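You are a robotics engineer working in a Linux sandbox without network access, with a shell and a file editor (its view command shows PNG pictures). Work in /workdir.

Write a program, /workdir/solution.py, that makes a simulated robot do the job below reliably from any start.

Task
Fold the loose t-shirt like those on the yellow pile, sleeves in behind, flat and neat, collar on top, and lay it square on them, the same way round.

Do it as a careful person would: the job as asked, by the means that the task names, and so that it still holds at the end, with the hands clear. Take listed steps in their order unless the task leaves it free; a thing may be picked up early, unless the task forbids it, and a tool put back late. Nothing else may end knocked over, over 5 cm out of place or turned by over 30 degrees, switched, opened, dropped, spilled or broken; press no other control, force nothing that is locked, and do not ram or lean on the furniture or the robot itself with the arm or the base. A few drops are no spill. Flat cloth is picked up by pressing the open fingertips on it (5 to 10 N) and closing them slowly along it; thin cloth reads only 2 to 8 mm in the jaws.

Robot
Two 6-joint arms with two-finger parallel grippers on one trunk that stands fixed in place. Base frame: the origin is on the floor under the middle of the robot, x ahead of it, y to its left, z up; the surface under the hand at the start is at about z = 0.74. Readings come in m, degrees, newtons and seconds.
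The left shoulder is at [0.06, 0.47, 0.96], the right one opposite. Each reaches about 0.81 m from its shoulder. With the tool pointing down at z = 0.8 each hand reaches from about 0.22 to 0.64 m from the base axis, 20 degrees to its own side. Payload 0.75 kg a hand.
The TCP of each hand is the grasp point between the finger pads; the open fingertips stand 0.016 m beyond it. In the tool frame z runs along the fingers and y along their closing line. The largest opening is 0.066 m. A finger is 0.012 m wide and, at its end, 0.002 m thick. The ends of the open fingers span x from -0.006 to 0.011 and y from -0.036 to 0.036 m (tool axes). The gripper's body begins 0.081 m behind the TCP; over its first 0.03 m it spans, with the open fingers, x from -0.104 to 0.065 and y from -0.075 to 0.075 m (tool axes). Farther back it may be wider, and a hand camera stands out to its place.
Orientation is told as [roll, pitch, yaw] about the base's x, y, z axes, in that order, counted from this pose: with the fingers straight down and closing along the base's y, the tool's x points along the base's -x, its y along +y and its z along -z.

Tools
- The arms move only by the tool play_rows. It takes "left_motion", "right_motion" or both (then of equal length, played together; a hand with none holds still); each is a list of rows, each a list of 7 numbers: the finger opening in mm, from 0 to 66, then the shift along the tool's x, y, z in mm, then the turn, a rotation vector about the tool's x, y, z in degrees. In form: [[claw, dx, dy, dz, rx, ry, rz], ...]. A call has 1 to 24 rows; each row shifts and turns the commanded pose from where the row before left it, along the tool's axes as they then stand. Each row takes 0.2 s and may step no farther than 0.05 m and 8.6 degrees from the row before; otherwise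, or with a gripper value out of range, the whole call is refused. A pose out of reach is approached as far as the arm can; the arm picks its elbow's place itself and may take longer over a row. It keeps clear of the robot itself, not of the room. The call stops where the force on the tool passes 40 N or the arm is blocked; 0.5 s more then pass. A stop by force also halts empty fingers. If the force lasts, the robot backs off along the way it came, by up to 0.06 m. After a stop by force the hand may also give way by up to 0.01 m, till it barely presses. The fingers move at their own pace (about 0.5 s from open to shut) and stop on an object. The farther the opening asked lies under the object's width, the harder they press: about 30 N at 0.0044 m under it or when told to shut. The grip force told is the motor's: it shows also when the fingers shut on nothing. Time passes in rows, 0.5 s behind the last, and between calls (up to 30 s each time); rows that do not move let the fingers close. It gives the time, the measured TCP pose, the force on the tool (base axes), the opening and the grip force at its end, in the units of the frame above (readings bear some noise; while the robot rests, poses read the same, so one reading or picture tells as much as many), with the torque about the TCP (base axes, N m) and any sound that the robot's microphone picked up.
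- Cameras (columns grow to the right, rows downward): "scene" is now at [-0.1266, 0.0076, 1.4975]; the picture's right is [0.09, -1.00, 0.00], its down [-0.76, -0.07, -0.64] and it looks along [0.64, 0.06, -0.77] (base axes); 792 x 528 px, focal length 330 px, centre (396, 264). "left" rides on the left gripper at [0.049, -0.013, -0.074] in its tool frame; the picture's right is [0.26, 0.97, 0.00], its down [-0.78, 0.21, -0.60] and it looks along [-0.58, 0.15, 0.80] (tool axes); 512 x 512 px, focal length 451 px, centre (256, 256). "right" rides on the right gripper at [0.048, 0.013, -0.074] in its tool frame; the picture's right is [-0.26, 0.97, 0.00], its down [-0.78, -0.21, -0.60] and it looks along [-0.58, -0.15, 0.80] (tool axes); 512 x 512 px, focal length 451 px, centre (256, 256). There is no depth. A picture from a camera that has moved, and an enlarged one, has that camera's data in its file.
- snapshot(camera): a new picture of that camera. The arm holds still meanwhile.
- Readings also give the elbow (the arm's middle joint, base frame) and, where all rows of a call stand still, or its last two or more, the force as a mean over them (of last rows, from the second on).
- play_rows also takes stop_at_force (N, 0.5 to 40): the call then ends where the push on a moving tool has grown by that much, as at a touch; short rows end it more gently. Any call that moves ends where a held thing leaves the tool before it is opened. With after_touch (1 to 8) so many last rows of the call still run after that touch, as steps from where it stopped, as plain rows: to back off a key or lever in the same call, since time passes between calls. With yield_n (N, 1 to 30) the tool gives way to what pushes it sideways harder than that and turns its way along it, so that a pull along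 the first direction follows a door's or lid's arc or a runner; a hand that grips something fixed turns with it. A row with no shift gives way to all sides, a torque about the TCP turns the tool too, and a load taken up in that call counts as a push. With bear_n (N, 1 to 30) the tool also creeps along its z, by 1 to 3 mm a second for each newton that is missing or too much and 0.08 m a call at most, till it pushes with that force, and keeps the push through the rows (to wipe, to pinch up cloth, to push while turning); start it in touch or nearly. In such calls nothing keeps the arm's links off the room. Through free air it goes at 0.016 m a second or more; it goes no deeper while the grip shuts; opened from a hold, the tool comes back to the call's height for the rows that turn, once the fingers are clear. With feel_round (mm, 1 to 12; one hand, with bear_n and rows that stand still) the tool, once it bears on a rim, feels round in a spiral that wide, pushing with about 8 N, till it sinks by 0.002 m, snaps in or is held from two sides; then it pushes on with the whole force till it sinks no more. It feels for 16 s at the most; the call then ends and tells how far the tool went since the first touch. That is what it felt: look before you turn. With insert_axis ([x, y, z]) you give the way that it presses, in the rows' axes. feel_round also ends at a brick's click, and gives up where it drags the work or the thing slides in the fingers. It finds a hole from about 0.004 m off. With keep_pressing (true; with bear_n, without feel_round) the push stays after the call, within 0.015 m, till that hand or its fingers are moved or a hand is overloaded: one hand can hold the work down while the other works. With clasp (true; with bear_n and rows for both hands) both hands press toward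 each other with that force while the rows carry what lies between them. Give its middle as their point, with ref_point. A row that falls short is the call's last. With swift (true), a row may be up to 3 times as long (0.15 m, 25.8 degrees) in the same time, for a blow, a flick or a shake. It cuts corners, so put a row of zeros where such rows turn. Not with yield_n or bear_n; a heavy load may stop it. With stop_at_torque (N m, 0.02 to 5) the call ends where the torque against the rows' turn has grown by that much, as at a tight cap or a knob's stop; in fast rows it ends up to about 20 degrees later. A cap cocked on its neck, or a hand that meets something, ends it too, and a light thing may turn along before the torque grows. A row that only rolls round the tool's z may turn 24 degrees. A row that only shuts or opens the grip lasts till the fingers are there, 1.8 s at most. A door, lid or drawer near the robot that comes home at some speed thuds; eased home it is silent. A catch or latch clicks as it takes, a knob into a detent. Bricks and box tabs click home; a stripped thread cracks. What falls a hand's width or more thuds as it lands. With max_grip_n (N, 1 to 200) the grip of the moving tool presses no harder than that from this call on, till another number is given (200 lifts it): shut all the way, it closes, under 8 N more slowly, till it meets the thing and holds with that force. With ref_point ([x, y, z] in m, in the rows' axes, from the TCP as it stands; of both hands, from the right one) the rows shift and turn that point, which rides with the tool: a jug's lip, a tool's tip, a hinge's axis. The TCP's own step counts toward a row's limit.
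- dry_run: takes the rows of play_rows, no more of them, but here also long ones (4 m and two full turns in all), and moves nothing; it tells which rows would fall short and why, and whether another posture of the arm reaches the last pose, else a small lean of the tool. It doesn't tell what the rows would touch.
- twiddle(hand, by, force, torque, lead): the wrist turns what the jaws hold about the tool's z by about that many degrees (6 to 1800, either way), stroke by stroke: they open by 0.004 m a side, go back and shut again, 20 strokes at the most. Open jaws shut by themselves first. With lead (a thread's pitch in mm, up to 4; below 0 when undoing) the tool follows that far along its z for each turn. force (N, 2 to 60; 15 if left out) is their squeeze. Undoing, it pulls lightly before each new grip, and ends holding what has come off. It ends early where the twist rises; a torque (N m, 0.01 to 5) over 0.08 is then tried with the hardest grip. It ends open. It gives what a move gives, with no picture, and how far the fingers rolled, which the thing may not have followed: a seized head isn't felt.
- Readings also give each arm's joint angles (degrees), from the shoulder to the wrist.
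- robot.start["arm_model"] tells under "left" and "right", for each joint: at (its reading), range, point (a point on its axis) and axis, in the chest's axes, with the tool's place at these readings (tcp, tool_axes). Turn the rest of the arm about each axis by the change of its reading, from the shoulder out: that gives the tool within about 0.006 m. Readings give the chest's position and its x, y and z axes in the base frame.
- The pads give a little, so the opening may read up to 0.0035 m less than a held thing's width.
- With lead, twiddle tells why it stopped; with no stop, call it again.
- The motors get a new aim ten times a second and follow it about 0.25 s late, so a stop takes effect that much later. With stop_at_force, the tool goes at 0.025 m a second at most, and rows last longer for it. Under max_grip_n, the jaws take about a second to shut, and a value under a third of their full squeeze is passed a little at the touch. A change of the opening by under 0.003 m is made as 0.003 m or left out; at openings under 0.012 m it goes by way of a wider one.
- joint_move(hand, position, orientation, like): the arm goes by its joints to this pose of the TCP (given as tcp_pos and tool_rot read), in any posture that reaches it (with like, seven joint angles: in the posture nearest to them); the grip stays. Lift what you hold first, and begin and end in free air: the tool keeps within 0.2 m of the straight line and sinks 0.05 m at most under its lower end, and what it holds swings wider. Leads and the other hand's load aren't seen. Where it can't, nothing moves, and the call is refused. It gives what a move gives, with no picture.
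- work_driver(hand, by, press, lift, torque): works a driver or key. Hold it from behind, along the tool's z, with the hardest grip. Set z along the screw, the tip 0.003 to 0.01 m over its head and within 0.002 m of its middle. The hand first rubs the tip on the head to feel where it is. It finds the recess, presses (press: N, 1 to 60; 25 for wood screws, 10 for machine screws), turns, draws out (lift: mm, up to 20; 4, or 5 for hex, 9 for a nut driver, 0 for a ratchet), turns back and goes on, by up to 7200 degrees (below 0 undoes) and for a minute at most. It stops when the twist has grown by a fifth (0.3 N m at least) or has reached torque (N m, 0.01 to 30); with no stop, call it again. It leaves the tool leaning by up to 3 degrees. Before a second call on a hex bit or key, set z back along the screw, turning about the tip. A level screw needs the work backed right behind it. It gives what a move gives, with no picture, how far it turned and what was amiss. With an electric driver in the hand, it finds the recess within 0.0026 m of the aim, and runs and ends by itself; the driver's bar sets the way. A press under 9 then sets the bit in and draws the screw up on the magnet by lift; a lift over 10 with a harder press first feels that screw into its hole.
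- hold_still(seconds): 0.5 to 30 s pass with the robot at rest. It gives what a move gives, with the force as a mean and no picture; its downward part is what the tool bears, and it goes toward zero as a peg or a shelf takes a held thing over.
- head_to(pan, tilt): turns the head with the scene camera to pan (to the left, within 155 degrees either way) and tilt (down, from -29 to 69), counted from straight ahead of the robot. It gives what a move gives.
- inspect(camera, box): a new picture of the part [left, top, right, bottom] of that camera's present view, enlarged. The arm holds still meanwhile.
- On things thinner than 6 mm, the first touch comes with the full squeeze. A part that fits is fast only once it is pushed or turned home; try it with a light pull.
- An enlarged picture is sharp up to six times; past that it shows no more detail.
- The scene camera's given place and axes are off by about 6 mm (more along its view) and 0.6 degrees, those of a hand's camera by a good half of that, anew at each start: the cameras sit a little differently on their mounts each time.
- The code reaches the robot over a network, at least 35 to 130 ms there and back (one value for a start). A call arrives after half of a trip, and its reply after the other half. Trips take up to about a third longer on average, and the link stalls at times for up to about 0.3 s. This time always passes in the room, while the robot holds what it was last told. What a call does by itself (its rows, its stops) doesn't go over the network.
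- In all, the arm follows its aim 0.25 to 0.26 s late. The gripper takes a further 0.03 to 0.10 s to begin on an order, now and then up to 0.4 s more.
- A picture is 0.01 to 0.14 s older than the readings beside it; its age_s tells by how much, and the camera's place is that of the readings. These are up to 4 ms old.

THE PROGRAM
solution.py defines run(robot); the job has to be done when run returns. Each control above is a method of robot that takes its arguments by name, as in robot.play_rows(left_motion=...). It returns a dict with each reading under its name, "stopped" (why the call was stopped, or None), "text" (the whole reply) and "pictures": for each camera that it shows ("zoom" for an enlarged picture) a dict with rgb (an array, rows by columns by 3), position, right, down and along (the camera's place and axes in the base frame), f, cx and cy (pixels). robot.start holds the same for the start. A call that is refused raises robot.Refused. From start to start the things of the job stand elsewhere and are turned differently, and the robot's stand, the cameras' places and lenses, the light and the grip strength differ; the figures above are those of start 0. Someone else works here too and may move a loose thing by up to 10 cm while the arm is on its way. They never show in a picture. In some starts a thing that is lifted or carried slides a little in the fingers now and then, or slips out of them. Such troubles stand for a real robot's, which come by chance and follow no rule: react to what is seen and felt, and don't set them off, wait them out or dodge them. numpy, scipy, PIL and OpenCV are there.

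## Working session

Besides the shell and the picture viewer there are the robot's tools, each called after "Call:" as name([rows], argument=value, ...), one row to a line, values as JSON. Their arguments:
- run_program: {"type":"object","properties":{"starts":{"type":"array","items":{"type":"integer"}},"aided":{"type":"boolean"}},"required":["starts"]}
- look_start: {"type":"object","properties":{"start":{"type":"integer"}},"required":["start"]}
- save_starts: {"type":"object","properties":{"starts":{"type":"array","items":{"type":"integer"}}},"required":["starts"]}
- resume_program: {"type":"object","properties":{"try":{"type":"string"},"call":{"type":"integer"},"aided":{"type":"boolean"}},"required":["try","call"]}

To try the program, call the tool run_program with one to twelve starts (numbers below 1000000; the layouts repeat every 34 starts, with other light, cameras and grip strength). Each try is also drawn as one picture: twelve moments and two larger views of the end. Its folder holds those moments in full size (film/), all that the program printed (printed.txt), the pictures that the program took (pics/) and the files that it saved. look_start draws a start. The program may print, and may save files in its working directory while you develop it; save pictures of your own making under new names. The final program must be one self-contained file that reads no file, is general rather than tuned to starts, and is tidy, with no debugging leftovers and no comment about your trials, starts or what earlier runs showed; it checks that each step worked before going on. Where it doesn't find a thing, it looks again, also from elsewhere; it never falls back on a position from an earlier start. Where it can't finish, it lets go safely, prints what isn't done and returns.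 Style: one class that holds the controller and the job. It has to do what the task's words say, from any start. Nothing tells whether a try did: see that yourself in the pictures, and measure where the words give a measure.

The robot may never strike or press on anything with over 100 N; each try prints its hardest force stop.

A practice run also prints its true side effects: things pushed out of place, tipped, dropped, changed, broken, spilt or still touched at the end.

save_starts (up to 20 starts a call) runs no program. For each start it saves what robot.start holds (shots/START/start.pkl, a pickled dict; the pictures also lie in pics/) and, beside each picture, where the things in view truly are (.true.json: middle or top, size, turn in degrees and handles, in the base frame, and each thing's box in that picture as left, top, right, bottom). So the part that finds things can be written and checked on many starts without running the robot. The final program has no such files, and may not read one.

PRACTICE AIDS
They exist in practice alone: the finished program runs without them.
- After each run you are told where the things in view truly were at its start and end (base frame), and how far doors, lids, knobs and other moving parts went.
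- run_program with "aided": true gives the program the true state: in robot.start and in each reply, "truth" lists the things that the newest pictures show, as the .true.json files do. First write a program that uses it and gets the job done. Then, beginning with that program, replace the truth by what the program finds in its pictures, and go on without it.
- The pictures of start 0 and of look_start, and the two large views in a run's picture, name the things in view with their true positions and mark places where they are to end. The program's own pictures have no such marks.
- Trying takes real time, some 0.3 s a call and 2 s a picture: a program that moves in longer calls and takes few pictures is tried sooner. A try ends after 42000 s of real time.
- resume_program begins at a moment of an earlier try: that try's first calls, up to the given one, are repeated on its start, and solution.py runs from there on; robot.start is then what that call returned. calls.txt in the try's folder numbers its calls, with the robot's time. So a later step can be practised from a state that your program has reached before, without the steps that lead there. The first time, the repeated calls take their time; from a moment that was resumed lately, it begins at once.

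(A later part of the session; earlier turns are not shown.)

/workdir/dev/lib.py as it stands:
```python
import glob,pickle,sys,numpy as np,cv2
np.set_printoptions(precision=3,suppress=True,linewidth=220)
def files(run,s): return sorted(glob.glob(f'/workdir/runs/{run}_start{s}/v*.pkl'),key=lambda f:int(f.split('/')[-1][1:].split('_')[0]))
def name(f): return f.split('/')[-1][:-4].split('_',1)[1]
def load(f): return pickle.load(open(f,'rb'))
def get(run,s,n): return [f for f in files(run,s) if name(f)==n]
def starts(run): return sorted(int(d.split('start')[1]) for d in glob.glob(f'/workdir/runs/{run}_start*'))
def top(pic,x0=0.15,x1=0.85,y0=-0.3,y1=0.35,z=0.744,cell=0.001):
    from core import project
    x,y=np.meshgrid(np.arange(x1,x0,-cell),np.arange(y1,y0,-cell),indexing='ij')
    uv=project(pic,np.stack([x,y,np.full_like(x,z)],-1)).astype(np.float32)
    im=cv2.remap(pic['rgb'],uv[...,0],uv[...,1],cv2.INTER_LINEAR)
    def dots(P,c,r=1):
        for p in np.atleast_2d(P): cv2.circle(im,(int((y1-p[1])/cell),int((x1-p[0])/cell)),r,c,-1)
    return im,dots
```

```bash
cd /workdir/dev; cat job.py; cat devlog.py e17.py
```

```text
class Unfinished(Exception):
    """The job cannot be finished."""


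class Setback(Exception):
    """A step went wrong, but may be tried again."""


@dataclass
class Bite:
    """A pinch at the cloth's edge: one finger on the cloth, the other on the table beside it."""
    edge: np.ndarray        # the point of the outline that is taken
    out: float              # heading from the cloth over that point
    yaw: float              # of the tool
    lean: int = 0           # of the tool, at the least
    depth: float = 0.030    # of the inner finger inside the edge
    width: float = 0.038    # of the opening
    top: float = 0.0        # height of the cloth's layers
    dip: float = 0.0        # of the outer finger, to get down beside them
    scoop: float = 0.0      # 0 if both fingers close, 1 if the inner one stays where it is
    shift: np.ndarray = None

    @property
    def inner(self):
        return self.edge - self.depth * heading(self.out)

    @property
    def middle(self):
        return self.inner + self.width / 2 * heading(self.out)


class ShirtFolder:
    """Folds the shirt on the table and lays it on its pile.

    Only one hand reaches the pile where it stands, so it is drawn to the middle of the table to take the
    shirt, and then put back.
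    """

    PARK = {"left": (np.array([0.28, 0.49, 1.045]), tool(-30), 38),
            "right": (np.array([0.30, -0.30, 1.035]), tool(30), 38)}
    VIEWS = ((15, 50), (0, 56), (30, 45))   # of the head: pan, tilt
    HELD = 0.0008                           # the least opening with cloth in the jaws
    DIPS = (0, 2, 4, -1, 3, 6)              # added to a bite's dip after so many misses
    PRINT = np.array([-0.017, 0.001])       # where the print of a folded shirt lies, from its middle
    GRIP = (0.046, 0.024, 22, 6, 0.6)  # dev

    def __init__(self, robot):
        self.robot = robot
        self.reading = robot.start
        self.goal = {hand: (*self.pose(hand), 1000 * min(self.gap(hand), 0.066)) for hand in HANDS}
        self.trail = []                                         # the way the held cloth has come
        self.misses = dict.fromkeys(HANDS, 0)                   # empty pinches in the present step
        self.mounts = {hand: [] for hand in HANDS}              # errors of the hand cameras' places
        self.offset = {hand: np.zeros(3) for hand in HANDS}     # from the head camera's places to the hands'
        self.window = self.pic = None                           # the head camera's picture of the table
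        self.seen = []                                          # silhouettes of the shirt and of the pile
        self.shirt = self.outline = self.yaw = None             # its measures when open, and how it lies now
        self.pile = self.size = self.home = None
        self.stacked = False

    # Arms

    def pose(self, hand):
        """The place of the fingertips' middle and the tool's axes, as read."""
        axes = Rotation.from_euler("xyz", self.reading[f"{hand}_tool_rot"], degrees=True).as_matrix() @ DOWNWARD
        return self.reading[f"{hand}_tcp_pos"] + axes @ TIP, axes

    def gap(self, hand):
        return self.reading[f"{hand}_finger_gap"]

    def move(self, stations, step=0.046):
        """Go through stations of {hand: (tip, axes, opening in mm)}; False if the robot stopped early."""
        path, last = [], self.goal
        for station in stations:
            station = {hand: (*within_reach(hand, tip, axes), gap) for hand, (tip, axes, gap) in station.items()}
            count = max(max(np.linalg.norm(tip - last[hand][0]) / step,
                            np.degrees(np.linalg.norm(twist(last[hand][1], axes))) / 8.5)
                        for hand, (tip, axes, _) in station.items())
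            for share in np.linspace(0, 1, int(count) + 2)[1:]:
                path.append({hand: (last[hand][0] + share * (tip - last[hand][0]), blend(last[hand][1], axes, share),
                                    last[hand][2] + share * (gap - last[hand][2]))
                             for hand, (tip, axes, gap) in station.items()})
            last = station
        return all(self.play(path[i:i + 24]) for i in range(0, len(path), 24))

    def play(self, path):
        motions, goal = {}, dict(self.goal)
        for hand in path[0]:
            rows = motions[f"{hand}_motion"] = []
            for tip, axes, gap in (row[hand] for row in path):
                old_tip, old_axes, _ = goal[hand]
                shift = old_axes.T @ (tip - axes @ TIP - old_tip) + TIP
                rows.append(np.r_[np.clip(gap, 0, 66), 1000 * shift, np.degrees(twist(old_axes, axes))].tolist())
                goal[hand] = tip, axes, gap
        self.reading, self.goal = self.robot.play_rows(**motions), goal
        stopped = self.reading["stopped"] or "now the measured" in self.reading["text"]
        if stopped:
            for hand in path[0]:
                self.goal[hand] = *self.pose(hand), self.goal[hand][2]
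        return not stopped

    def feel(self, hands):
        """Lower the hands, which are on their way down, until they rest on something. Returns its heights."""
        sinking = hands
        for _ in range(12):
            before = {hand: self.pose(hand)[0][2] for hand in sinking}
            free = self.move([{hand: (self.goal[hand][0] - 0.007 * UP, *self.goal[hand][1:]) for hand in sinking}])
            sinking = [hand for hand in sinking if free and before[hand] - self.pose(hand)[0][2] > 0.003]
            if not sinking:
                break
        return {hand: self.pose(hand)[0][2] - TABLE for hand in hands}

    def park(self):
        """Lift the hands straight up, and take them out of the view."""
        for _ in range(3):
            lifted = {hand: (np.r_[tip[:2], max(tip[2], min(tip[2] + 0.06, TABLE + 0.14))], axes, gap)
                      for hand, (tip, axes, gap) in self.goal.items()}
            self.move([lifted, self.PARK])
            if all(np.linalg.norm(self.pose(hand)[0] - self.PARK[hand][0]) < 0.02 for hand in HANDS):
                return
            self.goal = {hand: (*self.pose(hand), self.goal[hand][2]) for hand in HANDS}

    # Eyes

    def face(self, pan, tilt):
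        self.robot.head_to(pan=pan, tilt=tilt)
        pic = self.robot.snapshot(camera="scene")["pictures"]["scene"]
        uv = project(pic, [flat((x, y)) for x in (0.2, 0.8) for y in (-0.34, 0.62)])
        size = np.array(pic["rgb"].shape[1::-1]) - 1
        self.window = np.clip([uv.min(0), uv.max(0)], 0, size).astype(int).ravel().tolist()

    def table_picture(self):
        return self.robot.inspect(camera="scene", box=self.window)["pictures"]["zoom"]

    def hand_picture(self, hand):
        pic = dict(self.robot.snapshot(camera=hand)["pictures"][hand])
        error = mount_error(pic, *self.pose(hand), self.gap(hand)) if self.gap(hand) > 0.02 else None
        if error is not None:
            self.mounts[hand].append(error)
        if self.mounts[hand]:
            right, down = np.median(self.mounts[hand], 0)
            pic["position"] = pic["position"] + right * pic["right"] + down * pic["down"]
        return pic

    def tell_apart(self):
        """The silhouettes of the shirt and of the pile; one of them is still where it was."""
        found = outlines(self.pic)[:2]
        if self.stacked:
            return found[:1] * 2
        if len(found) == 1 and self.seen:
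            still = max(self.seen, key=lambda old: (distances(old, found[0]) < 0.005).mean())
            found = [still, *outlines(self.pic, still)[:1]]
        if len(found) < 2:
            return []
        return min(permutations(found), key=lambda pair: min(
            (np.linalg.norm(centroid(new) - centroid(old)) for new, old in zip(pair, self.seen)), default=0))

    def look(self, height=0.003):
        """Clear the view, and find the pile and the outline of the shirt, whose edge lies at this height."""
        self.park()
        for view in (None, *self.VIEWS) if self.window else self.VIEWS:
            if view:
                self.face(*view)
            self.pic = self.table_picture()
            seen = self.tell_apart()
            if seen:
                break
        else:
            raise Unfinished("the shirt and its pile are not both in sight")
        self.seen = seen
        self.trace(height)
        self.pile, size = fit_box(self.pic["position"], seen[1], self.size, 0.0 if self.pile is None else self.pile[2])
        self.note("pile", self.pile, size)
        if self.size is None:
            self.size = size

    def trace(self, height):
        eye = self.pic["position"]
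        self.outline = eye[:2] + (self.seen[0] - eye[:2]) * (1 - height / (eye[2] - TABLE))

    def check_unmoved(self):
        """With the hands about to touch down, see that things still lie as in the last look."""
        pic = self.table_picture()
        now = border(pic, TABLE)
        now = now[distances(now, np.vstack(self.seen)) < 0.11]
        self.note("moved", (distances(now, border(self.pic, TABLE)) > 0.01).sum(), len(now))
        if (distances(now, border(self.pic, TABLE)) > 0.01).sum() > 80:
            raise Setback("things keep being moved")
        return pic

    def find_open(self, folded=0):
        """The frame of the shirt (hem's middle, toward the collar) that lies open, or with one side folded."""
        self.look()
        if self.shirt is None:
            frame, self.shirt = measure_shirt(self.outline)
            return frame
        model = self.shirt["outline"].copy()
        if folded:
            model[:, 1] = folded * np.minimum(folded * model[:, 1], self.half_width(model[:, 0]))
        about = centroid(self.outline)
        origin = about - spin(self.yaw) @ centroid(model)
        points = origin + model[folded * model[:, 1] <= 0] @ spin(self.yaw).T
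        shift, angle, gaps = register(self.outline, points[::4], about, 0.024, 30, 0.0075)
        self.note("track", shift, round(angle, 1), round((gaps < 0.012).mean(), 2))
        if (gaps < 0.015).mean() < 0.35:
            raise Setback("the shirt does not lie flat")
        return np.r_[(origin - about - shift) @ spin(angle) + about, self.yaw - angle]

    def find_folded(self, height, lengths):
        """The frame of the middle of the folded shirt, whose length must lie within these limits."""
        self.look(height)
        corners, yaw = fit_corners(self.outline, self.yaw)
        frame = np.r_[corners.mean(0), yaw]
        self.note("folded", frame, 1000 * local(frame, corners).ravel())
        if not lengths[0] < np.ptp(local(frame, corners)[:, 0]) / self.shirt["length"] < lengths[1]:
            raise Setback("the shirt has not taken the shape that it should")
        return frame

    def find_strip(self):
        return self.find_folded(0.005, (0.75, 1.2))

    def find_packet(self):
        return self.find_folded(0.012, (0.35, 0.68))

    def corner(self, point, out):
        """The point of the outline near a place that stands out farthest along a heading."""
        near = self.outline[np.linalg.norm(self.outline - point[:2], axis=1) < 0.045]
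        if not len(near):
            raise Setback("the shirt's edge is not where it should be")
        ahead = near @ heading(out)[:2]
        return flat(near[ahead > ahead.max() - 0.002].mean(0))

    def end_point(self, frame, v):
        """The point of the folded shirt's lower end that lies this far off its axis."""
        uv = local(frame, self.outline)
        u = uv[(np.abs(uv[:, 1] - v) < 0.007) & (uv[:, 0] < 0), 0]
        if not len(u):
            raise Setback("the folded shirt is too narrow")
        return place(frame, np.median(u), v)

    def aim(self, hand, bite, above):
        """Set the bite by where the hand's own camera sees the cloth's edge.

        That camera is unsure along the way that it looks, so there the picture from above is asked.
        """
        points = border(self.hand_picture(hand), TABLE + 0.002 + bite.top / 4) - bite.shift[:2]
        points = points[np.linalg.norm(points - bite.edge[:2], axis=1) < 0.065]
        shift = np.zeros(3)
        if len(points) >= 25:
            seen, _, gaps = register(self.outline, points, bite.edge[:2], 0.028)
            self.note("aim", hand, len(points), 1000 * seen, 1000 * (bite.shift[:2] + seen), round((gaps < 0.004).mean(), 2))
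            shift[:2] = seen * ((gaps < 0.004).mean() > 0.6)
        if bite.lean:
            way, ahead = heading(bite.yaw), find_tip(above, *self.pose(hand)) or 0.0
            shift += (0.002 - ahead - (bite.shift + shift) @ way) * way
            self.note("tips", hand, ahead, 1000 * (bite.shift + shift))
        bite.shift = bite.shift + shift

    # Handling cloth

    def slide(self, frame, goal, spots, top, route):
        """Press on the cloth at spots {hand: (u, v, tool's yaw)} and take its frame to the goal.

        In a large turn, the route's points (x, y, yaw) bend the way that the spots' middle takes.
        """
        centre = np.mean([spot[:2] for spot in spots.values()], 0)
        start, end = (np.r_[place(f, *centre)[:2], f[2]] for f in (frame, goal))
        points = [start, *np.array(route if abs(goal[2] - frame[2]) > 45 else ()), end]

        def station(share, height):
            now = curve(points, share)
            poses = {}
            for hand, (u, v, yaw) in spots.items():
                arm = np.array([u, v]) - centre
                arm *= 1 + 0.008 * min(1, 3 * share) / max(np.linalg.norm(arm), 0.01)   # keeps the cloth taut
                poses[hand] = place(now, *arm, height), tool(now[2] + yaw), 30 if len(spots) > 1 else 64
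            return poses

        way = np.abs(np.diff(points, axis=0)).sum(0)
        shares = np.linspace(0, 1, int(max(np.hypot(*way[:2]) / 0.022, way[2] / 6, 3)) + 2)
        self.move([station(0, top + 0.06), station(0, top + 0.02)])
        for hand in spots:
            if not self.mounts[hand]:
                self.hand_picture(hand)
        self.check_unmoved()
        self.move([station(0, top + 0.004), station(0, -0.008)] + [station(share, -0.008) for share in shares]
                  + [station(1, height) for height in (-0.008, top + 0.02, top + 0.06)])
        reached = min(shares, key=lambda share: sum(np.linalg.norm(twist(axes, self.goal[hand][1]))
                                                    for hand, (_, axes, _) in station(share, 0).items()))
        self.yaw = curve(points, reached)[2]

    def bring(self, find, goal, slack, spots, top=0.0, route=()):
        """Slide the cloth until it lies within slack (x, y, yaw) of the goal, as the hands reckon places."""
        for attempt in range(4):
            frame = find()
            self.yaw = frame[2]
            felt = frame + np.mean([self.offset[hand] for hand in spots], 0)
            self.note("bring", felt - goal)
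            if (np.abs(felt - goal) < np.multiply(slack, 1 + attempt / 6)).all():
                return frame
            if attempt < 3:
< truncated lines 304-526 >
... attempt in range(4):
            self.note("bring pile", self.pile - goal)
            if (np.abs(self.pile - goal) < np.multiply(slack, 1 + attempt / 3)).all():
                return
            if attempt < 3:
                self.draw_pile(goal)
                self.look()
        raise Setback("the pile does not slide to its place")

    def take_packet(self, frame):
        """Pinch the corners of the open end, shoulders and hem together, and lift them a little."""
        du, dv, diag, dip, scoop = self.GRIP
        self.trace(0.005)
        near, bites = local(frame, self.outline)[:, 0].min(), {}
        for hand, s in SIDE.items():
            corner = self.corner(place(frame, near + 0.025, 0.09 * s), frame[2] + 125 * s)
            u, v = local(frame, corner)
            self.note("corner", hand, round(1000 * (u - near)), round(1000 * v))
            out, depth = frame[2] + 180 - diag * s, np.hypot(du, dv)
            edge = place(frame, u + du, v - dv * s) + depth * heading(out)
            bites[hand] = Bite(edge, out, frame[2] - (90 + diag) * s, 37, depth, depth + 0.01, 0.016, dip, scoop)
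        self.pinch(bites)
        self.carry([{hand: (flat(tip, 0.11) + 0.02 * heading(frame[2]), axes, 0)
                     for hand, (tip, axes, _) in self.goal.items()}], 0.02)
        held = np.mean([self.pose(hand)[0] for hand in HANDS], 0)
        u, v = local(np.r_[held[:2], frame[2]], border(self.table_picture(), held[2])).T
        u = u[(np.abs(v) < 0.115) & (np.abs(u + 0.075) < 0.125)]
        self.shots(HANDS, "lifted")  # dev
        self.note("lift check", len(u), len(u) and round(1000 * np.percentile(u, 3)))
        if len(u) > 10 and np.percentile(u, 3) < -0.085:
            for hand in HANDS:
                self.misses[hand] += 1
            raise Setback("the fingers get the hem without the shoulders")

    def lay_miss(self):
        """How far the fold lies short of its place, left and right, and how far aside the held end is; or None."""
        pic, top = self.table_picture(), TABLE + self.size[2]
        mark = find_print(pic, self.pile, top + 0.03)
        if mark is None:
            return None
        mark = local(self.pile, mark)
        fold = find_fold(pic, self.pile, mark, top + 0.012)
        if fold is None:
            short = np.full(2, self.PRINT[0] - mark[0])
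        else:
            short = -self.size[0] / 2 - np.array([0.011, 0.007]) - np.polyval(fold, [0.065, -0.065])
        self.note("miss", 1000 * mark, fold is None, 1000 * short, round(1000 * (mark[1] - self.PRINT[1] + 0.6 * (short[0] - short[1]))))
        return short, mark[1] - self.PRINT[1] + 0.6 * (short[0] - short[1])

    def lay_down(self, half):
        """Drape the hanging shirt over the pile's near edge, and draw it on until the folds are flush."""
        frame = self.pile + np.mean(list(self.offset.values()), 0)
        lead, aside = np.array([0.0, 0.011]), 0.006
        path = ((-0.13, 0.155), (-0.08, 0.136), (-0.03, 0.115), (0.01, 0.085), (0.028, 0.055), (0.036, 0.03))

        def station(u, height):
            return {hand: (place(frame, u + ahead, aside + half * s, self.size[2] + height), tool(frame[2] - 65 * s, 41), 0)
                    for (hand, s), ahead in zip(SIDE.items(), lead)}

        self.carry([station(path[0][0], 0.21), station(*path[0])], 0.03)
        self.shot("hang")  # dev
        for attempt in range(3):
            self.move([station(*point) for point in path], 0.018)
            short, off = self.lay_miss() or (np.full(2, 0.02), 0.0)
            if attempt == 2 or (abs(off) < 0.006 + 0.003 * attempt and short.min() > -0.005):
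                break
            self.move([station(*point) for point in path[::-1]], 0.025)
            lead, aside = lead + np.clip(short - 0.015, -0.025, 0.02), aside - np.clip(off, -0.04, 0.04)
            self.shot("hang")  # dev
        for _ in range(4):
            lead = lead + np.clip(0.8 * short, 0, 0.025)
            lead = np.minimum(lead, lead.min() + 0.03)
            self.note("lead", 1000 * lead, round(1000 * aside))
            self.move([station(*path[-1])], 0.008)
            short, _ = self.lay_miss() or (np.zeros(2), 0.0)
            if short.max() < 0.005:
                break
        self.shot("last")  # dev

    def lay_on_pile(self):
        """Take the folded shirt by its open end, and lay it, front up, on the pile beside it."""
        frame = self.turn_round() - [0, 0, 180]
        before = centroid(self.seen[0])
        self.bring_pile(np.array([0.40, frame[1] + 0.305, -12]), (0.015, 0.015, 7))
        if np.linalg.norm(centroid(self.seen[0]) - before) > 0.008:
            raise Setback("things keep being moved")
        self.take_packet(frame)
        left, right = (self.pose(hand)[0][:2] for hand in HANDS)
        grip, half = np.r_[(left + right) / 2, frame[2]], np.linalg.norm(left - right) / 2
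        self.carry([{hand: (place(grip, u, (half + more) * s, height), tool(frame[2] - yaw * s, 41), 0)
                     for hand, s in SIDE.items()}
                    for u, more, height, yaw in ((0.0, 0.001, 0.2, 105), (-0.02, 0.004, 0.27, 85))], 0.03)
        self.shot("hang")  # dev
        self.lay_down(half + 0.007)
        held, ways = self.goal, [self.pile[2] + 25 * s for s in SIDE.values()]
        self.move([{hand: (tip + 0.016 * share * heading(way), axes, 8 + 32 * share)    # the near fingers stay put
                    for (hand, (tip, axes, _)), way in zip(held.items(), ways)} for share in (0.25, 0.6, 1)])
        self.release(0.028, ways, 40)
        self.stacked, self.size = True, self.size + [0.0, 0.0, 0.025]
        self.smooth(held)

    def smooth(self, held, rise=0.006):
        """Stroke each shoulder flat over the place where it was held, while the other hand holds the chest down."""
        def pose(hand, u, v, height):
            tip, axes, _ = held[hand]
            return place((*tip[:2], self.pile[2]), u, v * SIDE[hand], height), axes, 24

        self.move([{hand: pose(hand, -0.107, -0.025, self.size[2] + up) for hand in HANDS} for up in (0.06, 0.02, 0.008)])
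        top = self.feel(HANDS)
        self.note("felt", 1000 * np.array(list(top.values())))
        self.move([{hand: pose(hand, -0.107, -0.025, top[hand] + 0.06) for hand in HANDS}])
        for hand, other in permutations(HANDS):
            press = -give(other, held[other][0])
            steps = ((0, 0.06, 0.06), (0, 0.035, 0.006), (0, 0.02, press), (0.08, rise, press), (1, rise, press),
                     (1.1, 0.03, press), (1.1, 0.06, 0.06))
            self.move([{hand: pose(hand, 0.097 * share - 0.037, 0.046 * share - 0.021, top[hand] + up),
                        other: pose(other, -0.107, -0.068, top[other] + hold)} for share, up, hold in steps], 0.02)

    def check_stack(self):
        self.look()
        mark = find_print(self.pic, self.pile, TABLE + self.size[2])
        gaps = box_gaps(self.pic["position"], self.seen[1], self.pile, self.size)
        self.note("stack", None if mark is None else 1000 * local(self.pile, mark), 1000 * np.percentile(gaps, [0, 50, 95, 100]))
        if mark is None or np.linalg.norm(local(self.pile, mark) - self.PRINT) > 0.03 or gaps.max() > 0.045:
            raise Unfinished("it has not come to lie square there")

    def push_pile(self, hand, length, swing, error):
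        """Push the pile along an arc with the fingertips, low on its right side. Returns where it should end."""
        contact = np.clip(0.0056 * np.radians(swing) / length, -0.04, 0.04)

        def station(share, back, height):
            frame = veer(self.pile, share * length, share * swing)
            tip = place(frame, contact, -self.size[1] / 2 - 0.004 - error[0] - back, height) + self.offset[hand]
            return {hand: (tip, tool(frame[2] + 90 - error[1], 35), 62)}

        shares = np.linspace(0, 1, int(length / 0.016) + 3)
        while hand == "right" and len(shares) > 3 and not reaches(hand, *station(shares[-1], 0, 0.006)[hand][:2]):
            shares = shares[:-1]
        self.move([station(0, 0.033, 0.2), station(0, 0.033, 0.05)])
        self.check_unmoved()
        self.move([station(0, *pose) for pose in ((0.033, 0.028), (0.031, 0.016), (0.027, 0.01), (0.016, 0.007))]
                  + [station(share, 0, 0.006) for share in shares]
                  + [station(shares[-1], *pose) for pose in ((0, 0.006), (0.028, 0.02), (0.035, 0.2))])
        return veer(self.pile, shares[-1] * length, shares[-1] * swing)

    def put_pile_back(self):
        """With the shirt on it, the pile is pushed from the side, so that the shirt is not creased."""
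        if self.home is None:
            return
        self.look()
        errors = {hand: np.zeros(2) for hand in HANDS}      # by how much a push ends ahead, and turned
        for _ in range(6 * self.stacked):
            length, swing = first_arc(self.pile, self.home)
            self.note("push", self.pile - self.home, round(length, 3), round(swing, 1))
            if length < 0.01:
                break
            begin = place(self.pile, 0, -self.size[1] / 2 - 0.03), tool(self.pile[2] + 90, 35)
            hand = "right" if reaches("right", *begin) and not reaches("left", *begin) else "left"
            self.pile = planned = self.push_pile(hand, length, swing, errors[hand])
            self.look()
            errors[hand] += np.clip([local(planned, self.pile)[1], self.pile[2] - planned[2]], [-0.02, -8], [0.02, 8])
            self.note("pushed", hand, 1000 * local(planned, self.pile), round(self.pile[2] - planned[2], 1), errors[hand])
        self.bring_pile(self.home, (0.028, 0.028, 15) if self.stacked else (0.008, 0.008, 3))

    # The job

    def insist(self, step):
        """Do a step; after a setback, begin it anew with a fresh look."""
        self.misses = dict.fromkeys(HANDS, 0)
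        for attempt in range(4):
            try:
                return step()
            except (Setback, self.robot.Refused) as setback:
                self.note("SETBACK", setback)
                self.let_go()
                if attempt == 3:
                    raise Unfinished(setback)

    def work(self):
        jobs = {"the shirt is not folded and on its pile":
                (self.fold_first_side, self.fold_second_side, self.fold_in_half, self.lay_on_pile,
                 self.check_stack),
                "the pile is not back in its place": (self.put_pile_back,)}
        for failure, steps in jobs.items():
            try:
                for step in steps:
                    self.insist(step)
            except Unfinished as reason:
                print(f"Not done: {failure}, as {reason}.")
        self.park()


import pickle, sys, time, traceback
np.set_printoptions(precision=3, suppress=True, linewidth=220)
_LOG = open('log.txt', 'w')
class Dev(ShirtFolder):
    k = 0; t0 = time.time(); stage = ''
    TAGS = {'fold_first_side': 'A', 'fold_second_side': 'B', 'fold_in_half': 'H', 'lay_on_pile': 'L', 'put_pile_back': 'P', 'check_stack': 'C'}
    def note(self, *words):
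        print(*[w.round(1) if isinstance(w, np.ndarray) and w.size and np.abs(w).max() > 3 and len(w) != 3 else w for w in words], file=_LOG, flush=True)
    def insist(self, step):
        self.stage = self.TAGS.get(step.__name__, 'X'); self.note('#### step', step.__name__); return super().insist(step)
    def save(self, name, pic):
        self.k += 1
        pickle.dump({'pic': pic, 'read': {k: v for k, v in self.reading.items() if k != 'pictures'}, 'outline': self.outline, 'truth': self.robot.truth}, open(f'v{self.k:02d}_{name}.pkl', 'wb'))
    def table_picture(self, name=None):
        name = self.stage + (name or {'look': 'look', 'check_unmoved': 'hover'}.get(sys._getframe(1).f_code.co_name, 'held'))
        pic = super().table_picture(); self.save(name, pic)
        self.note(f'== v{self.k:02d} {name} call={self.robot.n} t={self.reading["time"]:.0f} real={time.time()-self.t0:.0f}')
        if 'hover' in name: return pic
        for t in self.robot.truth or []:
            if 'loose' in t['name']: self.note('   truth', {k: v for k, v in t.items() if k not in ('box', 'name')})
        self.note('   piles', [(t['centre'], round(t['yaw'] + 90)) for t in self.robot.truth or [] if t['name'] == 'folded t-shirt'])
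        return pic
    shot = table_picture
    def hand_picture(self, hand, name='above'):
        pic = super().hand_picture(hand); self.save(f'{self.stage}{name}_{hand}', pic); return pic
    def shots(self, hands, name):
        for hand in hands: self.save(f'{self.stage}{name}_{hand}', self.robot.snapshot(camera=hand)['pictures'][hand])
    def play(self, path, *a):
        want = dict(path[-1]); ok = super().play(path, *a); l = self.reading
        text = [x for x in l['text'].split('\n') if x and not x.startswith(('left_', 'right_', 'time', 'chest', 'head', 'left joints', 'right joints', 'stops so far', 'truth'))]
        self.note(f'  #{self.robot.n} n={len(path)}', *[f"{h[0]}:{self.pose(h)[0]} e={(1000*(self.pose(h)[0]-want[h][0])).round().astype(int)} F={np.round(l[h+'_wrist_force']).astype(int)} g={1000*self.gap(h):.1f}" for h in want], text or l['stopped'] or '')
        return ok
class Counter:
    def __init__(s, robot): s._r = robot; s.n = 0; s.start = robot.start; s.Refused = robot.Refused; s.truth = None
    def __getattr__(s, name):
        def call(**kw):
            s.n += 1; r = getattr(s._r, name)(**kw); s.truth = r.get('truth'); return r
        return call
class Dev2(Dev):
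    def view(self):
        self.stage='S'; self.park(); self.table_picture('look')
    def free_stroke(self, held, rise):
        def pose(hand, u, v, height):
            tip, axes, _ = held[hand]
            return place((*tip[:2], self.pile[2]), u, v * SIDE[hand], height), axes, 20
        self.move([{hand: pose(hand, -0.107, -0.025, self.size[2] + up) for hand in HANDS} for up in (0.06, 0.02, 0.008)])
        top = self.feel(HANDS)
        self.note("felt", 1000 * np.array(list(top.values())))
        stroke = ((-0.107, -0.025, 0.05), (-0.08, -0.005, 0.05), (-0.075, -0.005, 0.018), (-0.055, -0.005, 0), (0.05, 0.012, 0), (0.065, 0.016, 0.02), (0.065, 0.016, 0.06))
        self.move([{hand: pose(hand, u, v, top[hand] + rise + up) for hand in HANDS} for u, v, up in stroke], 0.02)
    def smooth(self, held):
        self.view()
        for kind, h in self.PLAN:
            self.note('STROKE', kind, h)
            self.move([{hand: (tip + 0.09 * UP, axes, 24) for hand, (tip, axes, _) in held.items()}])
            if kind == 'pin': super().smooth(held, h)
            else: self.free_stroke(held, h)
            self.view()
def run(robot):
    sid = start_id(robot); job = Dev2(Counter(robot))
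    k = [0,3,4,5,6,8,9,10,11,13,15,16].index(sid)
    job.PLAN = [[('pin', 0.008), ('pin', 0.002)], [('free', 0.014), ('pin', 0.006)], [('pin', 0.003), ('pin', -0.002)]][k % 3]
    job.note('start', sid, job.PLAN)
    try: job.work()
    except Exception: job.note(traceback.format_exc())
```

```bash
cd /workdir/dev; sed -n 300,530p job.py
```

```text
            self.note("bring", felt - goal)
            if (np.abs(felt - goal) < np.multiply(slack, 1 + attempt / 6)).all():
                return frame
            if attempt < 3:
                self.slide(felt, np.array(goal), spots, top, route)
        raise Setback("the shirt does not slide to where the hands can work on it")

    def shut(self, bites, press):
        """Close the fingers slowly while they bear on the cloth; False if the robot stopped early."""
        rows = [{} for _ in range(int(max(1000 * self.gap(hand) - 9 for hand in bites) / 5) + 3)]
        for hand, bite in bites.items():
            (tip, axes, gap), at = self.goal[hand], self.pose(hand)[0]
            tip = np.r_[tip[:2], at[2] - press * give(hand, at)]
            gaps = [*np.linspace(min(gap, max(1000 * self.gap(hand), 9)), 9, len(rows) - 1), 0]
            for row, gap, closed in zip(rows, gaps, gaps[0] - np.maximum(gaps, 9)):
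                row[hand] = tip - bite.scoop * closed / 2000 * heading(bite.out), axes, gap
        return self.play(rows)

    def pinch(self, bites):
        """Take the cloth with both hands; a hand that shuts on nothing tries once more."""
        def over(hands, height, press=0.0):
            poses = {}
            for hand in hands:
                bite = bites[hand]
                tip = bite.middle + bite.shift
                dip = 1.9 + 1.6 * away(hand, tip) @ heading(bite.out) + bite.dip
                dip += self.DIPS[self.misses[hand] % len(self.DIPS)]
                axes = turn(heading(bite.out + 90), dip) @ level(hand, tip, bite.yaw, bite.lean)
                if height:
                    tip = tip + (height + bite.top) * UP
                else:
                    touch = 0.007 * np.hypot(*axes[:2, 2])      # leaning fingers touch with their edge
                    tip = tip + (touch - press * give(hand, tip)) * UP - 0.005 * away(hand, tip)
                poses[hand] = tip, axes, 1000 * bite.width
            return poses

        todo = list(bites)
        for hand in todo:
            bites[hand].shift = self.offset[hand]
        self.move([over(todo, 0.075), over(todo, 0.02)])
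        above = self.check_unmoved()
        for hand in todo:
            self.aim(hand, bites[hand], above)
            self.offset[hand] = bites[hand].shift
        for press in (1, 1.2):
            self.move([over(todo, height) for height in (0.018, 0.008, 0)] + [over(todo, 0, 0.85)] * 2)
            self.shots(todo, "pressed")  # dev
            any(self.shut({hand: bites[hand] for hand in todo}, press) for _ in range(3))
            self.shots(todo, "pinched")  # dev
            todo = [hand for hand in todo if self.gap(hand) < self.HELD]
            if not todo:
                self.trail = [{hand: (self.pose(hand)[0] + 0.004 * UP, self.goal[hand][1], 0) for hand in bites}]
                return
            before = {hand: bites[hand].shift for hand in todo}
            for hand in todo:
                self.misses[hand] += 1
            self.move([over(todo, 0.012), over(todo, 0.04), over(todo, 0.02)])
            above = self.table_picture()
            for hand in todo:
                self.aim(hand, bites[hand], above)
            if any(np.linalg.norm(bites[hand].shift - before[hand]) > 0.015 for hand in todo):
                break
        raise Setback("the fingers get no hold of the cloth")

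    def carry(self, stations, step=0.046, commit=0):
        """Take held cloth along. If it slips out before the last commit stations, lay it back as it was."""
        while stations:
            count = len(stations)
            if not self.move(stations, step):
                count = 1 + np.argmin([np.linalg.norm(s["left"][0] - self.pose("left")[0]) for s in stations])
            self.trail, stations = self.trail + stations[:count], stations[count:]
            if min(map(self.gap, self.trail[0])) < self.HELD and len(stations) >= commit:
                raise Setback("the cloth slips out of the fingers")

    def let_go(self):
        """Lay what the hands still hold back the way it has come."""
        if any(gap == 0 for _, _, gap in self.goal.values()):
            self.move(self.trail[::-1], 0.03)
            self.release()

    def release(self, wipe=0.0, ways=(0, 0), opening=26):
        """Open the hands and lift them; on the way they can wipe the pinched edge flat along these headings."""
        self.trail = []
        steps = ((0, 0), (0, 0), (0.4, 0.004), (0.8, 0.016), (1, 0.04), (1, 0.08))
        self.move([{hand: (tip + share * wipe * heading(way) + up * UP, axes, max(gap, opening))
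                    for (hand, (tip, axes, gap)), way in zip(self.goal.items(), ways)} for share, up in steps])

    # Folding

    def half_width(self, u):
        """Of the folded shirt; the lower half is a little narrower, so that it stays hidden."""
        return self.shirt["half"] * (0.53 + 0.025 * np.asarray(u) / self.shirt["length"])

    def excess_width(self, frame, side):
        """How far the held fold lies outside its place, at the sleeve and at the hem; None if it is hidden."""
        points = border(self.table_picture(), TABLE + 0.003)
        points = points[distances(points, self.outline) < 0.2]
        u, v = local(frame, points).T
        resting = points[(side * v < 0.03) & (u < 0.46)]
        if len(resting) < 40:
            return None
        shift, angle, _ = register(self.outline, resting[::2], place(frame, 0.2, 0)[:2], 0.012)
        u, v = local(np.r_[place(frame, 0.2, 0)[:2] + shift, frame[2] + angle], points).T + [[0.2], [0]]
        fold = (np.abs(side * v - 0.11) < 0.045) & (u > 0.02) & (u < 0.385)
        if fold.sum() < 40 or np.ptp(u[fold]) < 0.08:
            return None
        at = np.array([0.36, 0.02])
        self.note("rest", len(resting), 1000 * shift, round(angle, 1), fold.sum(), round(u[fold].max(), 2))
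        return side * np.polyval(fit_line(u[fold], v[fold]), at) - self.half_width(at)

    def fold_side(self, frame, side):
        """Fold one side over with its sleeve. The collar lies to the left."""
        yaw, inward = frame[2], heading(frame[2] - 90 * side)
        cuff, hem = place(frame, *(self.shirt["cuff"] * [1, side])), place(frame, 0, self.shirt["half"] * side)
        bites = {"left": Bite(self.corner(cuff, yaw + 76 * side), yaw + 76 * side, yaw - 180 - 14 * side),
                 "right": Bite(self.corner(hem, yaw + 135 * side), yaw + 135 * side, yaw + 45 * side)}
        ends = {"left": (turn(heading(yaw), 18 * side) @ tool(yaw - 180 + 14 * side), 0.035, 0.046),
                "right": (tool(yaw - 30 * side), 0.024, 0.010)}
        self.pinch(bites)
        stations = [{} for _ in range(14)]
        for hand, (axes, height, slack) in ends.items():
            u, v = local(frame, bites[hand].inner)
            start, travel = flat(self.pose(hand)[0]), 2 * (abs(v) - self.half_width(u)) - slack
            for station, share in zip(stations, np.linspace(0, 1, len(stations) + 1)[1:]):
                along = travel * (share + (1 - np.cos(np.pi * share)) / 2) / 2
                up = 0.45 * travel * np.sin(np.pi * share) + 0.003 + share * (height - 0.003)
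                station[hand] = start + along * inward + up * UP, blend(self.goal[hand][1], axes, share), 0
        self.carry(stations, commit=5)
        for _ in range(5):
            excess = self.excess_width(frame, side)
            self.note("excess", None if excess is None else 1000 * excess)
            if excess is None or excess.max() < 0.003:
                break
            pulls = dict(zip(HANDS, np.clip(1.8 * excess, 0, 0.025)))
            self.move([{hand: (tip + pulls[hand] * inward, axes, 0) for hand, (tip, axes, _) in self.goal.items()}], 0.01)
        self.release(0.008, [yaw - 90 * side] * 2)
        self.look()
        widest = (side * local(frame, self.outline)[:, 1]).max()
        self.note("widest", widest)
        if widest > self.shirt["half"] + 0.02:
            raise Setback("a side of the shirt does not stay folded")

    def fold_first_side(self):
        frame = self.bring(self.find_open, (0.526, -0.19, 90), (0.016, 0.035, 6),
                           {"left": (0.33, 0.09, -92), "right": (0.11, -0.09, -2)},
                           route=[(0.48, -0.03, 40), (0.57, 0.10, 118)])
        self.fold_side(frame, 1)

    def fold_second_side(self):
        frame = self.bring(lambda: self.find_open(1), (0.34, -0.18, 90), (0.018, 0.035, 6),
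                           {"left": (0.395, 0.01, -150), "right": (0.07, 0.0, -30)}, 0.008)
        self.fold_side(frame, -1)

    def fold_in_half(self):
        """Turn the shirt so that its hem is near, and lay its lower half over the sleeves."""
        frame = self.bring(self.find_strip, (0.495, 0.0, 0), (0.015, 0.03, 7),
                           {"left": (0.08, 0.0, -45), "right": (-0.152, 0.0, 90)}, 0.015, [(0.44, 0.0, 40)])
        bites = {hand: Bite(self.end_point(frame, 0.06 * s), frame[2] + 180, frame[2] - 90 * s, 37, 0.027, 0.036, 0.006, 0.5)
                 for hand, s in SIDE.items()}
        first = np.mean([local(frame, bite.middle)[0] for bite in bites.values()])
        collar = local(frame, self.outline)[:, 0].max()
        self.pinch(bites)
        axes = {hand: self.goal[hand][1] for hand in HANDS}

        def station(u, height, aside=0.0):
            return {hand: (place(frame, u, 0.065 * s + aside, height) + bites[hand].shift, axes[hand], 0)
                    for hand, s in SIDE.items()}

        def extent(height):
            """Where the cloth on the table begins and ends along its axis, and how far off it the shoulders lie."""
            u, v = local(frame, border(self.table_picture(), TABLE + height)).T
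            ends = u[(np.abs(v) < 0.07) & (u > first) & (u < collar + 0.02)]
            if len(ends) < 30:
                return None
            sides = [v[(np.abs(s * v - 0.09) < 0.04) & (np.abs(ends.max() - u - 0.07) < 0.035)] for s in (1, -1)]
            aside = np.mean([np.median(side) for side in sides]) if min(map(len, sides)) > 5 else 0.0
            return *np.percentile(ends, [4, 99]), aside

        self.carry([station(first + 0.02 * share, 0.2 * share) for share in np.linspace(0.1, 1, 10)])
        seen = extent(0.004)
        self.note("drawn", collar, seen)
        collar, aside = (collar - 0.09, 0.0) if seen is None else seen[1:]
        last = collar - 0.09
        path = [(last - 0.19 * (1 - np.sin(a)), 0.04 + 0.135 * np.cos(a)) for a in np.radians(np.linspace(15, 90, 11))]
        path = [*np.linspace((first + 0.02, 0.2), path[0], 5)[1:-1], *path]
        self.carry([station(*point, aside) for point in path], 0.034, commit=5)
        for _ in range(3):
            seen = extent(0.012)
            self.note("length", seen, None if seen is None else collar - seen[0])
            excess = 0.0 if seen is None else collar - seen[0] - 0.522 * self.shirt["length"]
            if excess < 0.003:
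                break
            last += min(1.8 * excess, 0.02)
            self.move([station(last, 0.04, aside)], 0.01)
        self.release(0.022, [frame[2]] * 2, 32)
        self.find_packet()

    def turn_round(self):
        """Turn the folded shirt so that its fold is far, and take it to the right of the middle."""
        return self.bring(self.find_packet, (0.435, -0.125, 180), (0.015, 0.02, 7), {"right": (-0.01, 0.0, -112)}, 0.025,
                          [(0.42, -0.06, 0)])

    # Stacking

    def draw_pile(self, goal):
        """Press on the pile and draw it to the goal, keeping to the near side of the table."""
        start, end = (frame + self.offset["left"] for frame in (self.pile, goal))
        via = (start + end) / 2
        if abs(start[1] - end[1]) > 0.15:
            via[0] = min(via[0], min(start[0], end[0]) + 0.02)

        def station(share, height, press=0.0):
            at = curve([start, via, end], share)
            return {"left": (flat(at, height - press * give("left", at)), tool(at[2] - via[2]), 62)}

        self.move([station(0, self.size[2] + up) for up in (0.076, 0.032, 0.023)])
        self.check_unmoved()
        self.home = self.pile if self.home is None else self.home
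        top = self.feel(["left"])["left"]
        self.note("top", top)
        shares = np.linspace(0, 1, int(max(np.linalg.norm((end - start)[:2]) / 0.022, abs(end - start)[2] / 4)) + 3)
        self.move([station(share, top, 1.15) for share in (0, shares[1] / 3, *shares[1:], 1)]
                  + [station(1, top + height) for height in (0.03, 0.08)])

    def bring_pile(self, goal, slack):
        """Draw the pile until it stands within slack (x, y, yaw) of the goal."""
        for attempt in range(4):
            self.note("bring pile", self.pile - goal)
            if (np.abs(self.pile - goal) < np.multiply(slack, 1 + attempt / 3)).all():
                return
            if attempt < 3:
```

```bash
cd /workdir; ls runs | tail -30; for s in 0 3 4 5 6 8 9 10 11 13 15 16; do echo "start $s"; grep -h "^stack\|^length\|^drawn\|^tips\|lift check" runs/018_start$s/log.txt | sed 's/np.float64//g; s/\. */./g' | cut -c1-150; done
```

```text
016_start3
016_start4
016_start6
016_start7
016_start8
016_start9
017_start1
017_start11
017_start12
017_start13
017_start14
017_start17
017_start18
017_start19
017_start2
017_start4
017_start5
017_start8
018_start0
018_start10
018_start11
018_start13
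018_start15
018_start16
018_start3
018_start4
018_start5
018_start6
018_start8
018_start9
start 0
tips left -0.002999999999999968 [-9.615 -5.043  0.]
tips right -0.00499999999999997 [-6.001  6.973  0.]
drawn 0.2241448303249362 ((-0.09127615741477449), (0.13553001265970005), (0.00308551753548212))
length ((-0.10340883535184041), (0.1269684952367321), (0.0028132922474857977)) 0.23893884801154047
length ((-0.10133122328193267), (0.12746835349714694), (0.0027747823806674246)) 0.23686123594163272
length ((-0.09449616493559052), (0.1351609779531334), (0.004376766077092593)) 0.23002617759529057
tips left -0.007999999999999972 [-10.654  -6.668   0.]
tips right -0.007999999999999972 [-8.161  7.371  0.]
lift check 145 -19
stack [-24.2  -0.9] [-13.4   0.7  11.7  15.8]
start 3
tips left -0.002999999999999968 [-1.131 -5.013  0.]
tips right -0.007999999999999972 [-0.091 10.0.]
drawn 0.2272323728542132 ((-0.09074175979606085), (0.14472088269911249), (-0.0018128498102686838))
length ((-0.09339288882193424), (0.1363467155461896), (-0.0022078868017960246)) 0.23811377152104674
tips left -0.0009999999999999662 [-4.697 -1.297  0.]
tips right -0.01699999999999998 [-6.301 17.938  0.]
lift check 115 -31
stack [-23.6  -2.] [-18.2  -1.5.1   9.9]
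start 4
tips left -0.018999999999999982 [-13.151 -20.781   0.]
tips right 0.014000000000000047 [  5.661 -12.097   0.]
drawn 0.22819685923844918 ((-0.1019214515741055), (0.13821881910697414), (0.007844481404217826))
length ((-0.09942213548704892), (0.12965715710758818), (0.005405798359611032)) 0.23764095459402307
tips left -0.019999999999999983 [-14.724 -17.838   0.]
tips right 0.0030000000000000374 [ 1.259 -0.562  0.]
lift check 113 -21
stack [-25.3   2.6] [-15.7   0.3  16.3  18.4]
start 5
tips left -0.013999999999999978 [ -4.585 -16.268   0.]
tips right 3.469446951953614e-17 [-10.114   1.461   0.]
drawn 0.22910870884004791 ((-0.10702269146668093), (0.12731252518993424), (-0.0002792706838728662))
length ((-0.10809334755699242), (0.11913915965879596), (7.538051055409889e-05)) 0.23540587274692665
tips left -0.012999999999999977 [ -3.526 -14.735   0.]
tips right -0.005999999999999971 [-11.004   4.11    0.]
lift check 137 -21
stack [-40.4   3.5] [-15.9   0.4  13.1  15.2]
start 6
tips left -0.010999999999999975 [ -1.334 -13.056   0.]
tips right -0.001999999999999967 [4.586 4.166 0.]
drawn 0.2255900388404301 ((-0.09943539520322577), (0.142177440158837), (-0.0013845423606430457))
length ((-0.09356846101332472), (0.1347597603509223), (-0.0010055341258257688)) 0.2357459011721617
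tips left -0.00499999999999997 [-1.533 -6.905  0.]
tips right -0.008999999999999973 [ 1.719 12.709  0.]
lift check 125 -30
stack [-20.5  -2.8] [-17.9  -0.7.9.]
start 8
tips left -0.008999999999999973 [  9.22  -10.811   0.]
tips right 0.009000000000000043 [10.593 -6.781  0.]
drawn 0.21907582659084773 ((-0.08623982455390646), (0.134078772512177), (0.0012256603747710301))
length ((-0.09787700109760593), (0.12480046589879204), (0.0015003112174501176)) 0.23195577360978292
length ((-0.09724905476764359), (0.1248184877252775), (0.0012640438814726582)) 0.2313278272798206
length ((-0.09505634043548085), (0.12482930082116876), (0.0010197961857904697)) 0.22913511294765787
tips left -0.018999999999999982 [  9.415 -26.219   0.]
tips right 0.00600000000000004 [ 6.215 -1.739  0.]
lift check 155 -47
stack [-13.8  -1.8] [-24.7   0.3  12.9  19.2]
start 9
tips left -0.0069999999999999715 [22.57  -8.344  0.]
tips right -0.003999999999999969 [11.291  6.333  0.]
drawn 0.22562622409597397 ((-0.09594342849785675), (0.1335484973232501), (-0.0017065954057082153))
length ((-0.09855696895530605), (0.12933879787494867), (-0.0017934830898473503)) 0.23210546627855616
tips left -0.0009999999999999662 [13.935 -8.462  0.]
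tips right -0.005999999999999971 [ 5.603 11.13   0.]
lift check 143 -36
stack [-34.5   3.9] [-25.8  -0.6  11.5  14.1]
start 10
tips left -0.00499999999999997 [-4.03  -7.122  0.]
tips right -0.002999999999999968 [-10.937   4.679   0.]
drawn 0.22681144608718132 ((-0.09061498357522452), (0.13420591406591462), (-0.00622247304180118))
length ((-0.10434161537462203), (0.1252999967904881), (-0.006423076798020254)) 0.23854752944053664
length ((-0.10416775917164345), (0.12527882270276902), (-0.006429679249353552)) 0.23837367323755806
length ((-0.10000153370295697), (0.12630258742769065), (-0.006276826529991356)) 0.2342074477688716
tips left -0.010999999999999975 [ -6.439 -11.403   0.]
tips right -0.009999999999999974 [-10.426   8.797   0.]
lift check 136 -24
stack [-17.2  -1.6] [-10.1  -1.5   4.8.3]
start 11
tips left -0.008999999999999973 [  3.498 -10.902   0.]
tips right -0.00499999999999997 [-4.198  6.88   0.]
drawn 0.22588678286182254 ((-0.10874725741480616), (0.12134953261854894), (0.0074737312772430314))
length ((-0.11482933650203628), (0.12027502549721776), (0.008825948253771303)) 0.23617886912058522
length ((-0.1138746327381478), (0.12037201962450206), (0.008780464442307706)) 0.23522416535669674
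tips left -0.00499999999999997 [-3.363 -6.199  0.]
tips right -0.007999999999999972 [-8.767  7.19   0.]
lift check 173 -23
stack [-39.3  -9.1] [-25.2  -0.6   6.9  14.1]
start 13
tips left -0.009999999999999974 [  3.941 -11.892   0.]
tips right -0.002999999999999968 [15.991  5.459  0.]
drawn 0.22377868949002114 ((-0.10052308640904066), (0.1291675268819233), (0.002549759534915229))
length ((-0.10558544953570913), (0.12201919929008609), (0.002621976692250172)) 0.23475297641763243
length ((-0.1054904955981051), (0.12201951207211256), (0.0025217104232199417)) 0.23465802248002837
length ((-0.1051964075471881), (0.12201706538845074), (0.0023089035240827366)) 0.2343639344291114
tips left -0.005999999999999971 [  5.602 -11.572   0.]
tips right -0.007999999999999972 [10.532 14.019  0.]
lift check 129 -36
stack [-23.7  -1.4] [-12.9   0.9  14.7  16.2]
start 15
tips left 0.00600000000000004 [-0.001  4.0.]
tips right -0.0069999999999999715 [25.199  9.397  0.]
drawn 0.22381405073893948 ((-0.09361699944164484), (0.14034553503220046), (0.0031253399381872132))
length ((-0.09867507825875152), (0.13182430722875674), (0.0038580727974697054)) 0.23902061329095198
length ((-0.09485270513909541), (0.13221749362241147), (0.0035425104467318377)) 0.23519824017129587
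tips left -0.001999999999999967 [ 0.049 -4.327  0.]
tips right -0.014999999999999979 [14.614 24.339  0.]
lift check 153 -43
stack [-12.4   0.8] [-9.1 -0.8  8.2 17.]
start 16
tips left -0.0009999999999999662 [12.752 -2.631  0.]
tips right -0.005999999999999971 [-5.736  7.837  0.]
drawn 0.22431613862156363 ((-0.09462116979631557), (0.1361872237274294), (-0.00608044317495865))
length ((-0.09790105107643271), (0.13120301127577963), (-0.0058096675715894885)) 0.2340882748038621
tips left -0.007999999999999972 [  6.155 -13.35    0.]
tips right -0.011999999999999976 [-9.886 11.142  0.]
lift check 132 -36
stack [-29.3 -14.6] [-19.8   0.8  13.3  18.9]
```

```bash
cd /workdir/dev; cat t48.py t49.py t35.py rows.py
```

```text
from show import *; from lib import *; from core import *
def pose(r,h):
    ax=Rotation.from_euler("xyz",r[h+"_tool_rot"],degrees=True).as_matrix()@DOWNWARD
    return r[h+'_tcp_pos']+ax@TIP,ax
ims=[]
for run in sys.argv[1].split(','):
  for s in starts(run):
    for h in HANDS:
        d=load(get(run,s,'Lpressed_'+h)[-1]); g=load(get(run,s,'Lpinched_'+h)[-1])['read'][h+'_finger_gap']
        tip,ax=pose(d['read'],h)
        # plane through the fingertips, facing the camera: y across, x up
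        y,x=np.meshgrid(np.arange(-.042,.042,.0003),np.arange(.03,-.016,-.0003))
        if h=='left': y=-y
        P=tip+y[...,None]*ax[:,1]+x[...,None]*(-d['pic']['down'])
        uv=project(d['pic'],P).astype(np.float32); im=bright(cv2.remap(d['pic']['rgb'],uv[...,0],uv[...,1],cv2.INTER_LINEAR)).copy()
        for k in range(-40,41,10): cv2.line(im,(int((k+42)/.3),0),(int((k+42)/.3),7),(255,255,255),1)
        cv2.putText(im,f'{run[1:]}-{s} {h[0]} {1000*g:.1f}',(2,im.shape[0]-5),0,.5,(255,255,255),1); ims.append(im)
n=6
cv2.imwrite('/workdir/view/a.png',np.vstack([np.hstack(ims[i:i+n]) for i in range(0,len(ims),n)])[...,::-1])
from show import *; from lib import *; from core import *
ims=[];names=[]
def rect(pic,fr,z,c=.0008):
    u,v=np.meshgrid(np.arange(.14,-.14,-c),np.arange(.13,-.13,-c),indexing='ij'); P=np.stack([u,v],-1)@spin(fr[2]).T+fr[:2]
    uv=project(pic,np.dstack([P,np.full_like(u,z)])).astype(np.float32); im=bright(cv2.remap(pic['rgb'],uv[...,0],uv[...,1],cv2.INTER_LINEAR)).copy()
    for k in (.06,.08,.1): im[int((.14-k)/c),::4]=(0,0,255)
    return im
run=sys.argv[1]
for s in starts(run):
    for n,y in (('Hlook',0),('Llook',180)):
        d=load(get(run,s,n)[-1]); t=[t for t in d['truth'] if 'loose' in t['name']][0]
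        C=np.array(t['corners']); N=np.array(t['neck']); C=C[np.argsort(-np.linalg.norm(C-N,axis=1))]; a=C[2:].mean(0)-C[:2].mean(0)
        im=rect(d['pic'],np.r_[C.mean(0)[:2],np.degrees(np.arctan2(a[1],a[0]))],TABLE+.015); ims.append(im); names.append(f'{s} {n}')
sheet(ims,names,6,325,'a.png')
"""lengths from the fold: neck, end corners, hem's own corners; width of the open end"""
from lib import *; from core import *
np.set_printoptions(precision=0,suppress=True,linewidth=250)
def pose(r,h):
    ax=Rotation.from_euler("xyz",r[h+"_tool_rot"],degrees=True).as_matrix()@DOWNWARD
    return r[h+'_tcp_pos']+ax@TIP,ax
run=sys.argv[1]
for s in starts(run):
    o=[s]; fs=files(run,s); first=get(run,s,'Labove_left')
    if not first: continue
    pre=[f for f in fs[:fs.index(first[0])] if name(f)=='Llook'][-1]
    for n,f in (('pre',[pre]),('hang',get(run,s,'Lhang')[-1:]),('last',get(run,s,'Llast')),('end',get(run,s,'Clook'))):
        if not f: continue
        d=load(f[0]); t=[t for t in d['truth'] if 'loose' in t['name']][0]; C=np.array(t['corners']); N=np.array(t['neck']); H=np.array(t['own_corners'][:2])
        C=C[np.argsort(-np.linalg.norm(C-N,axis=1))]; F=C[:2].mean(0); ax=unit(C[2:].mean(0)-F); E=C[2:][np.argsort(-C[2:,1])]
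        T=np.array([pose(d['read'],h)[0] for h in HANDS])
        if n=='hang': o+=['| hang',1000*(T[:,2]-C[:2][np.argsort(-C[:2,1]),2])]; continue
        o+=['|',n,'neck',round(1000*(N-F)@ax),'end',1000*(E-F)@ax,'hem',1000*(H-F)@ax,'w',round(1000*np.linalg.norm(E[0]-E[1]))]
        if n=='last': o+=['tips',round(1000*np.linalg.norm(T[0]-T[1])),'h',1000*(T[:,2]-.802)]
    print(*o)
"""rows.py run size starts(comma) name[:index]@x,y,z,r ...  : raw crops, one row a start"""
import glob,pickle,sys,numpy as np,cv2
from show import *
from core import project
run,size=sys.argv[1],int(sys.argv[2]); ims=[];names=[]; cols=len(sys.argv[4:])
if sys.argv[-1].isdigit(): cols=int(sys.argv.pop())
for s in sys.argv[3].split(','):
    fs=sorted(glob.glob(f'/workdir/runs/{run}_start{s}/v*.pkl'),key=lambda f:int(f.split('/')[-1][1:].split('_')[0]))
    for a in sys.argv[4:]:
        n,_,c=a.partition('@'); n,_,i=n.partition(':')
        try: f=[f for f in fs if f.endswith('_'+n+'.pkl')][int(i or 0)]
        except IndexError: ims.append(np.zeros((50,50,3),np.uint8)); names.append(''); continue
        d=pickle.load(open(f,'rb')); p=d['pic']; im=p['rgb']
        if c:
            c=[float(x) for x in c.split(',')]
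            if len(c)==1: c=[t for t in d['truth'] if 'loose' in t['name']][0]['centre']+c
            u,v=project(p,c[:3]).astype(int); r=int(c[3]*p['f']/np.linalg.norm(p['position']-c[:3])); P=r+1200; im=np.pad(im,((P,P),(P,P),(0,0)))[v+P-r:v+P+r,u+P-r:u+P+r]
        ims.append(bright(im)); names.append(f"{s} {f.split('/')[-1][:-4]}")
sheet(ims,names,cols,size,'a.png')
```

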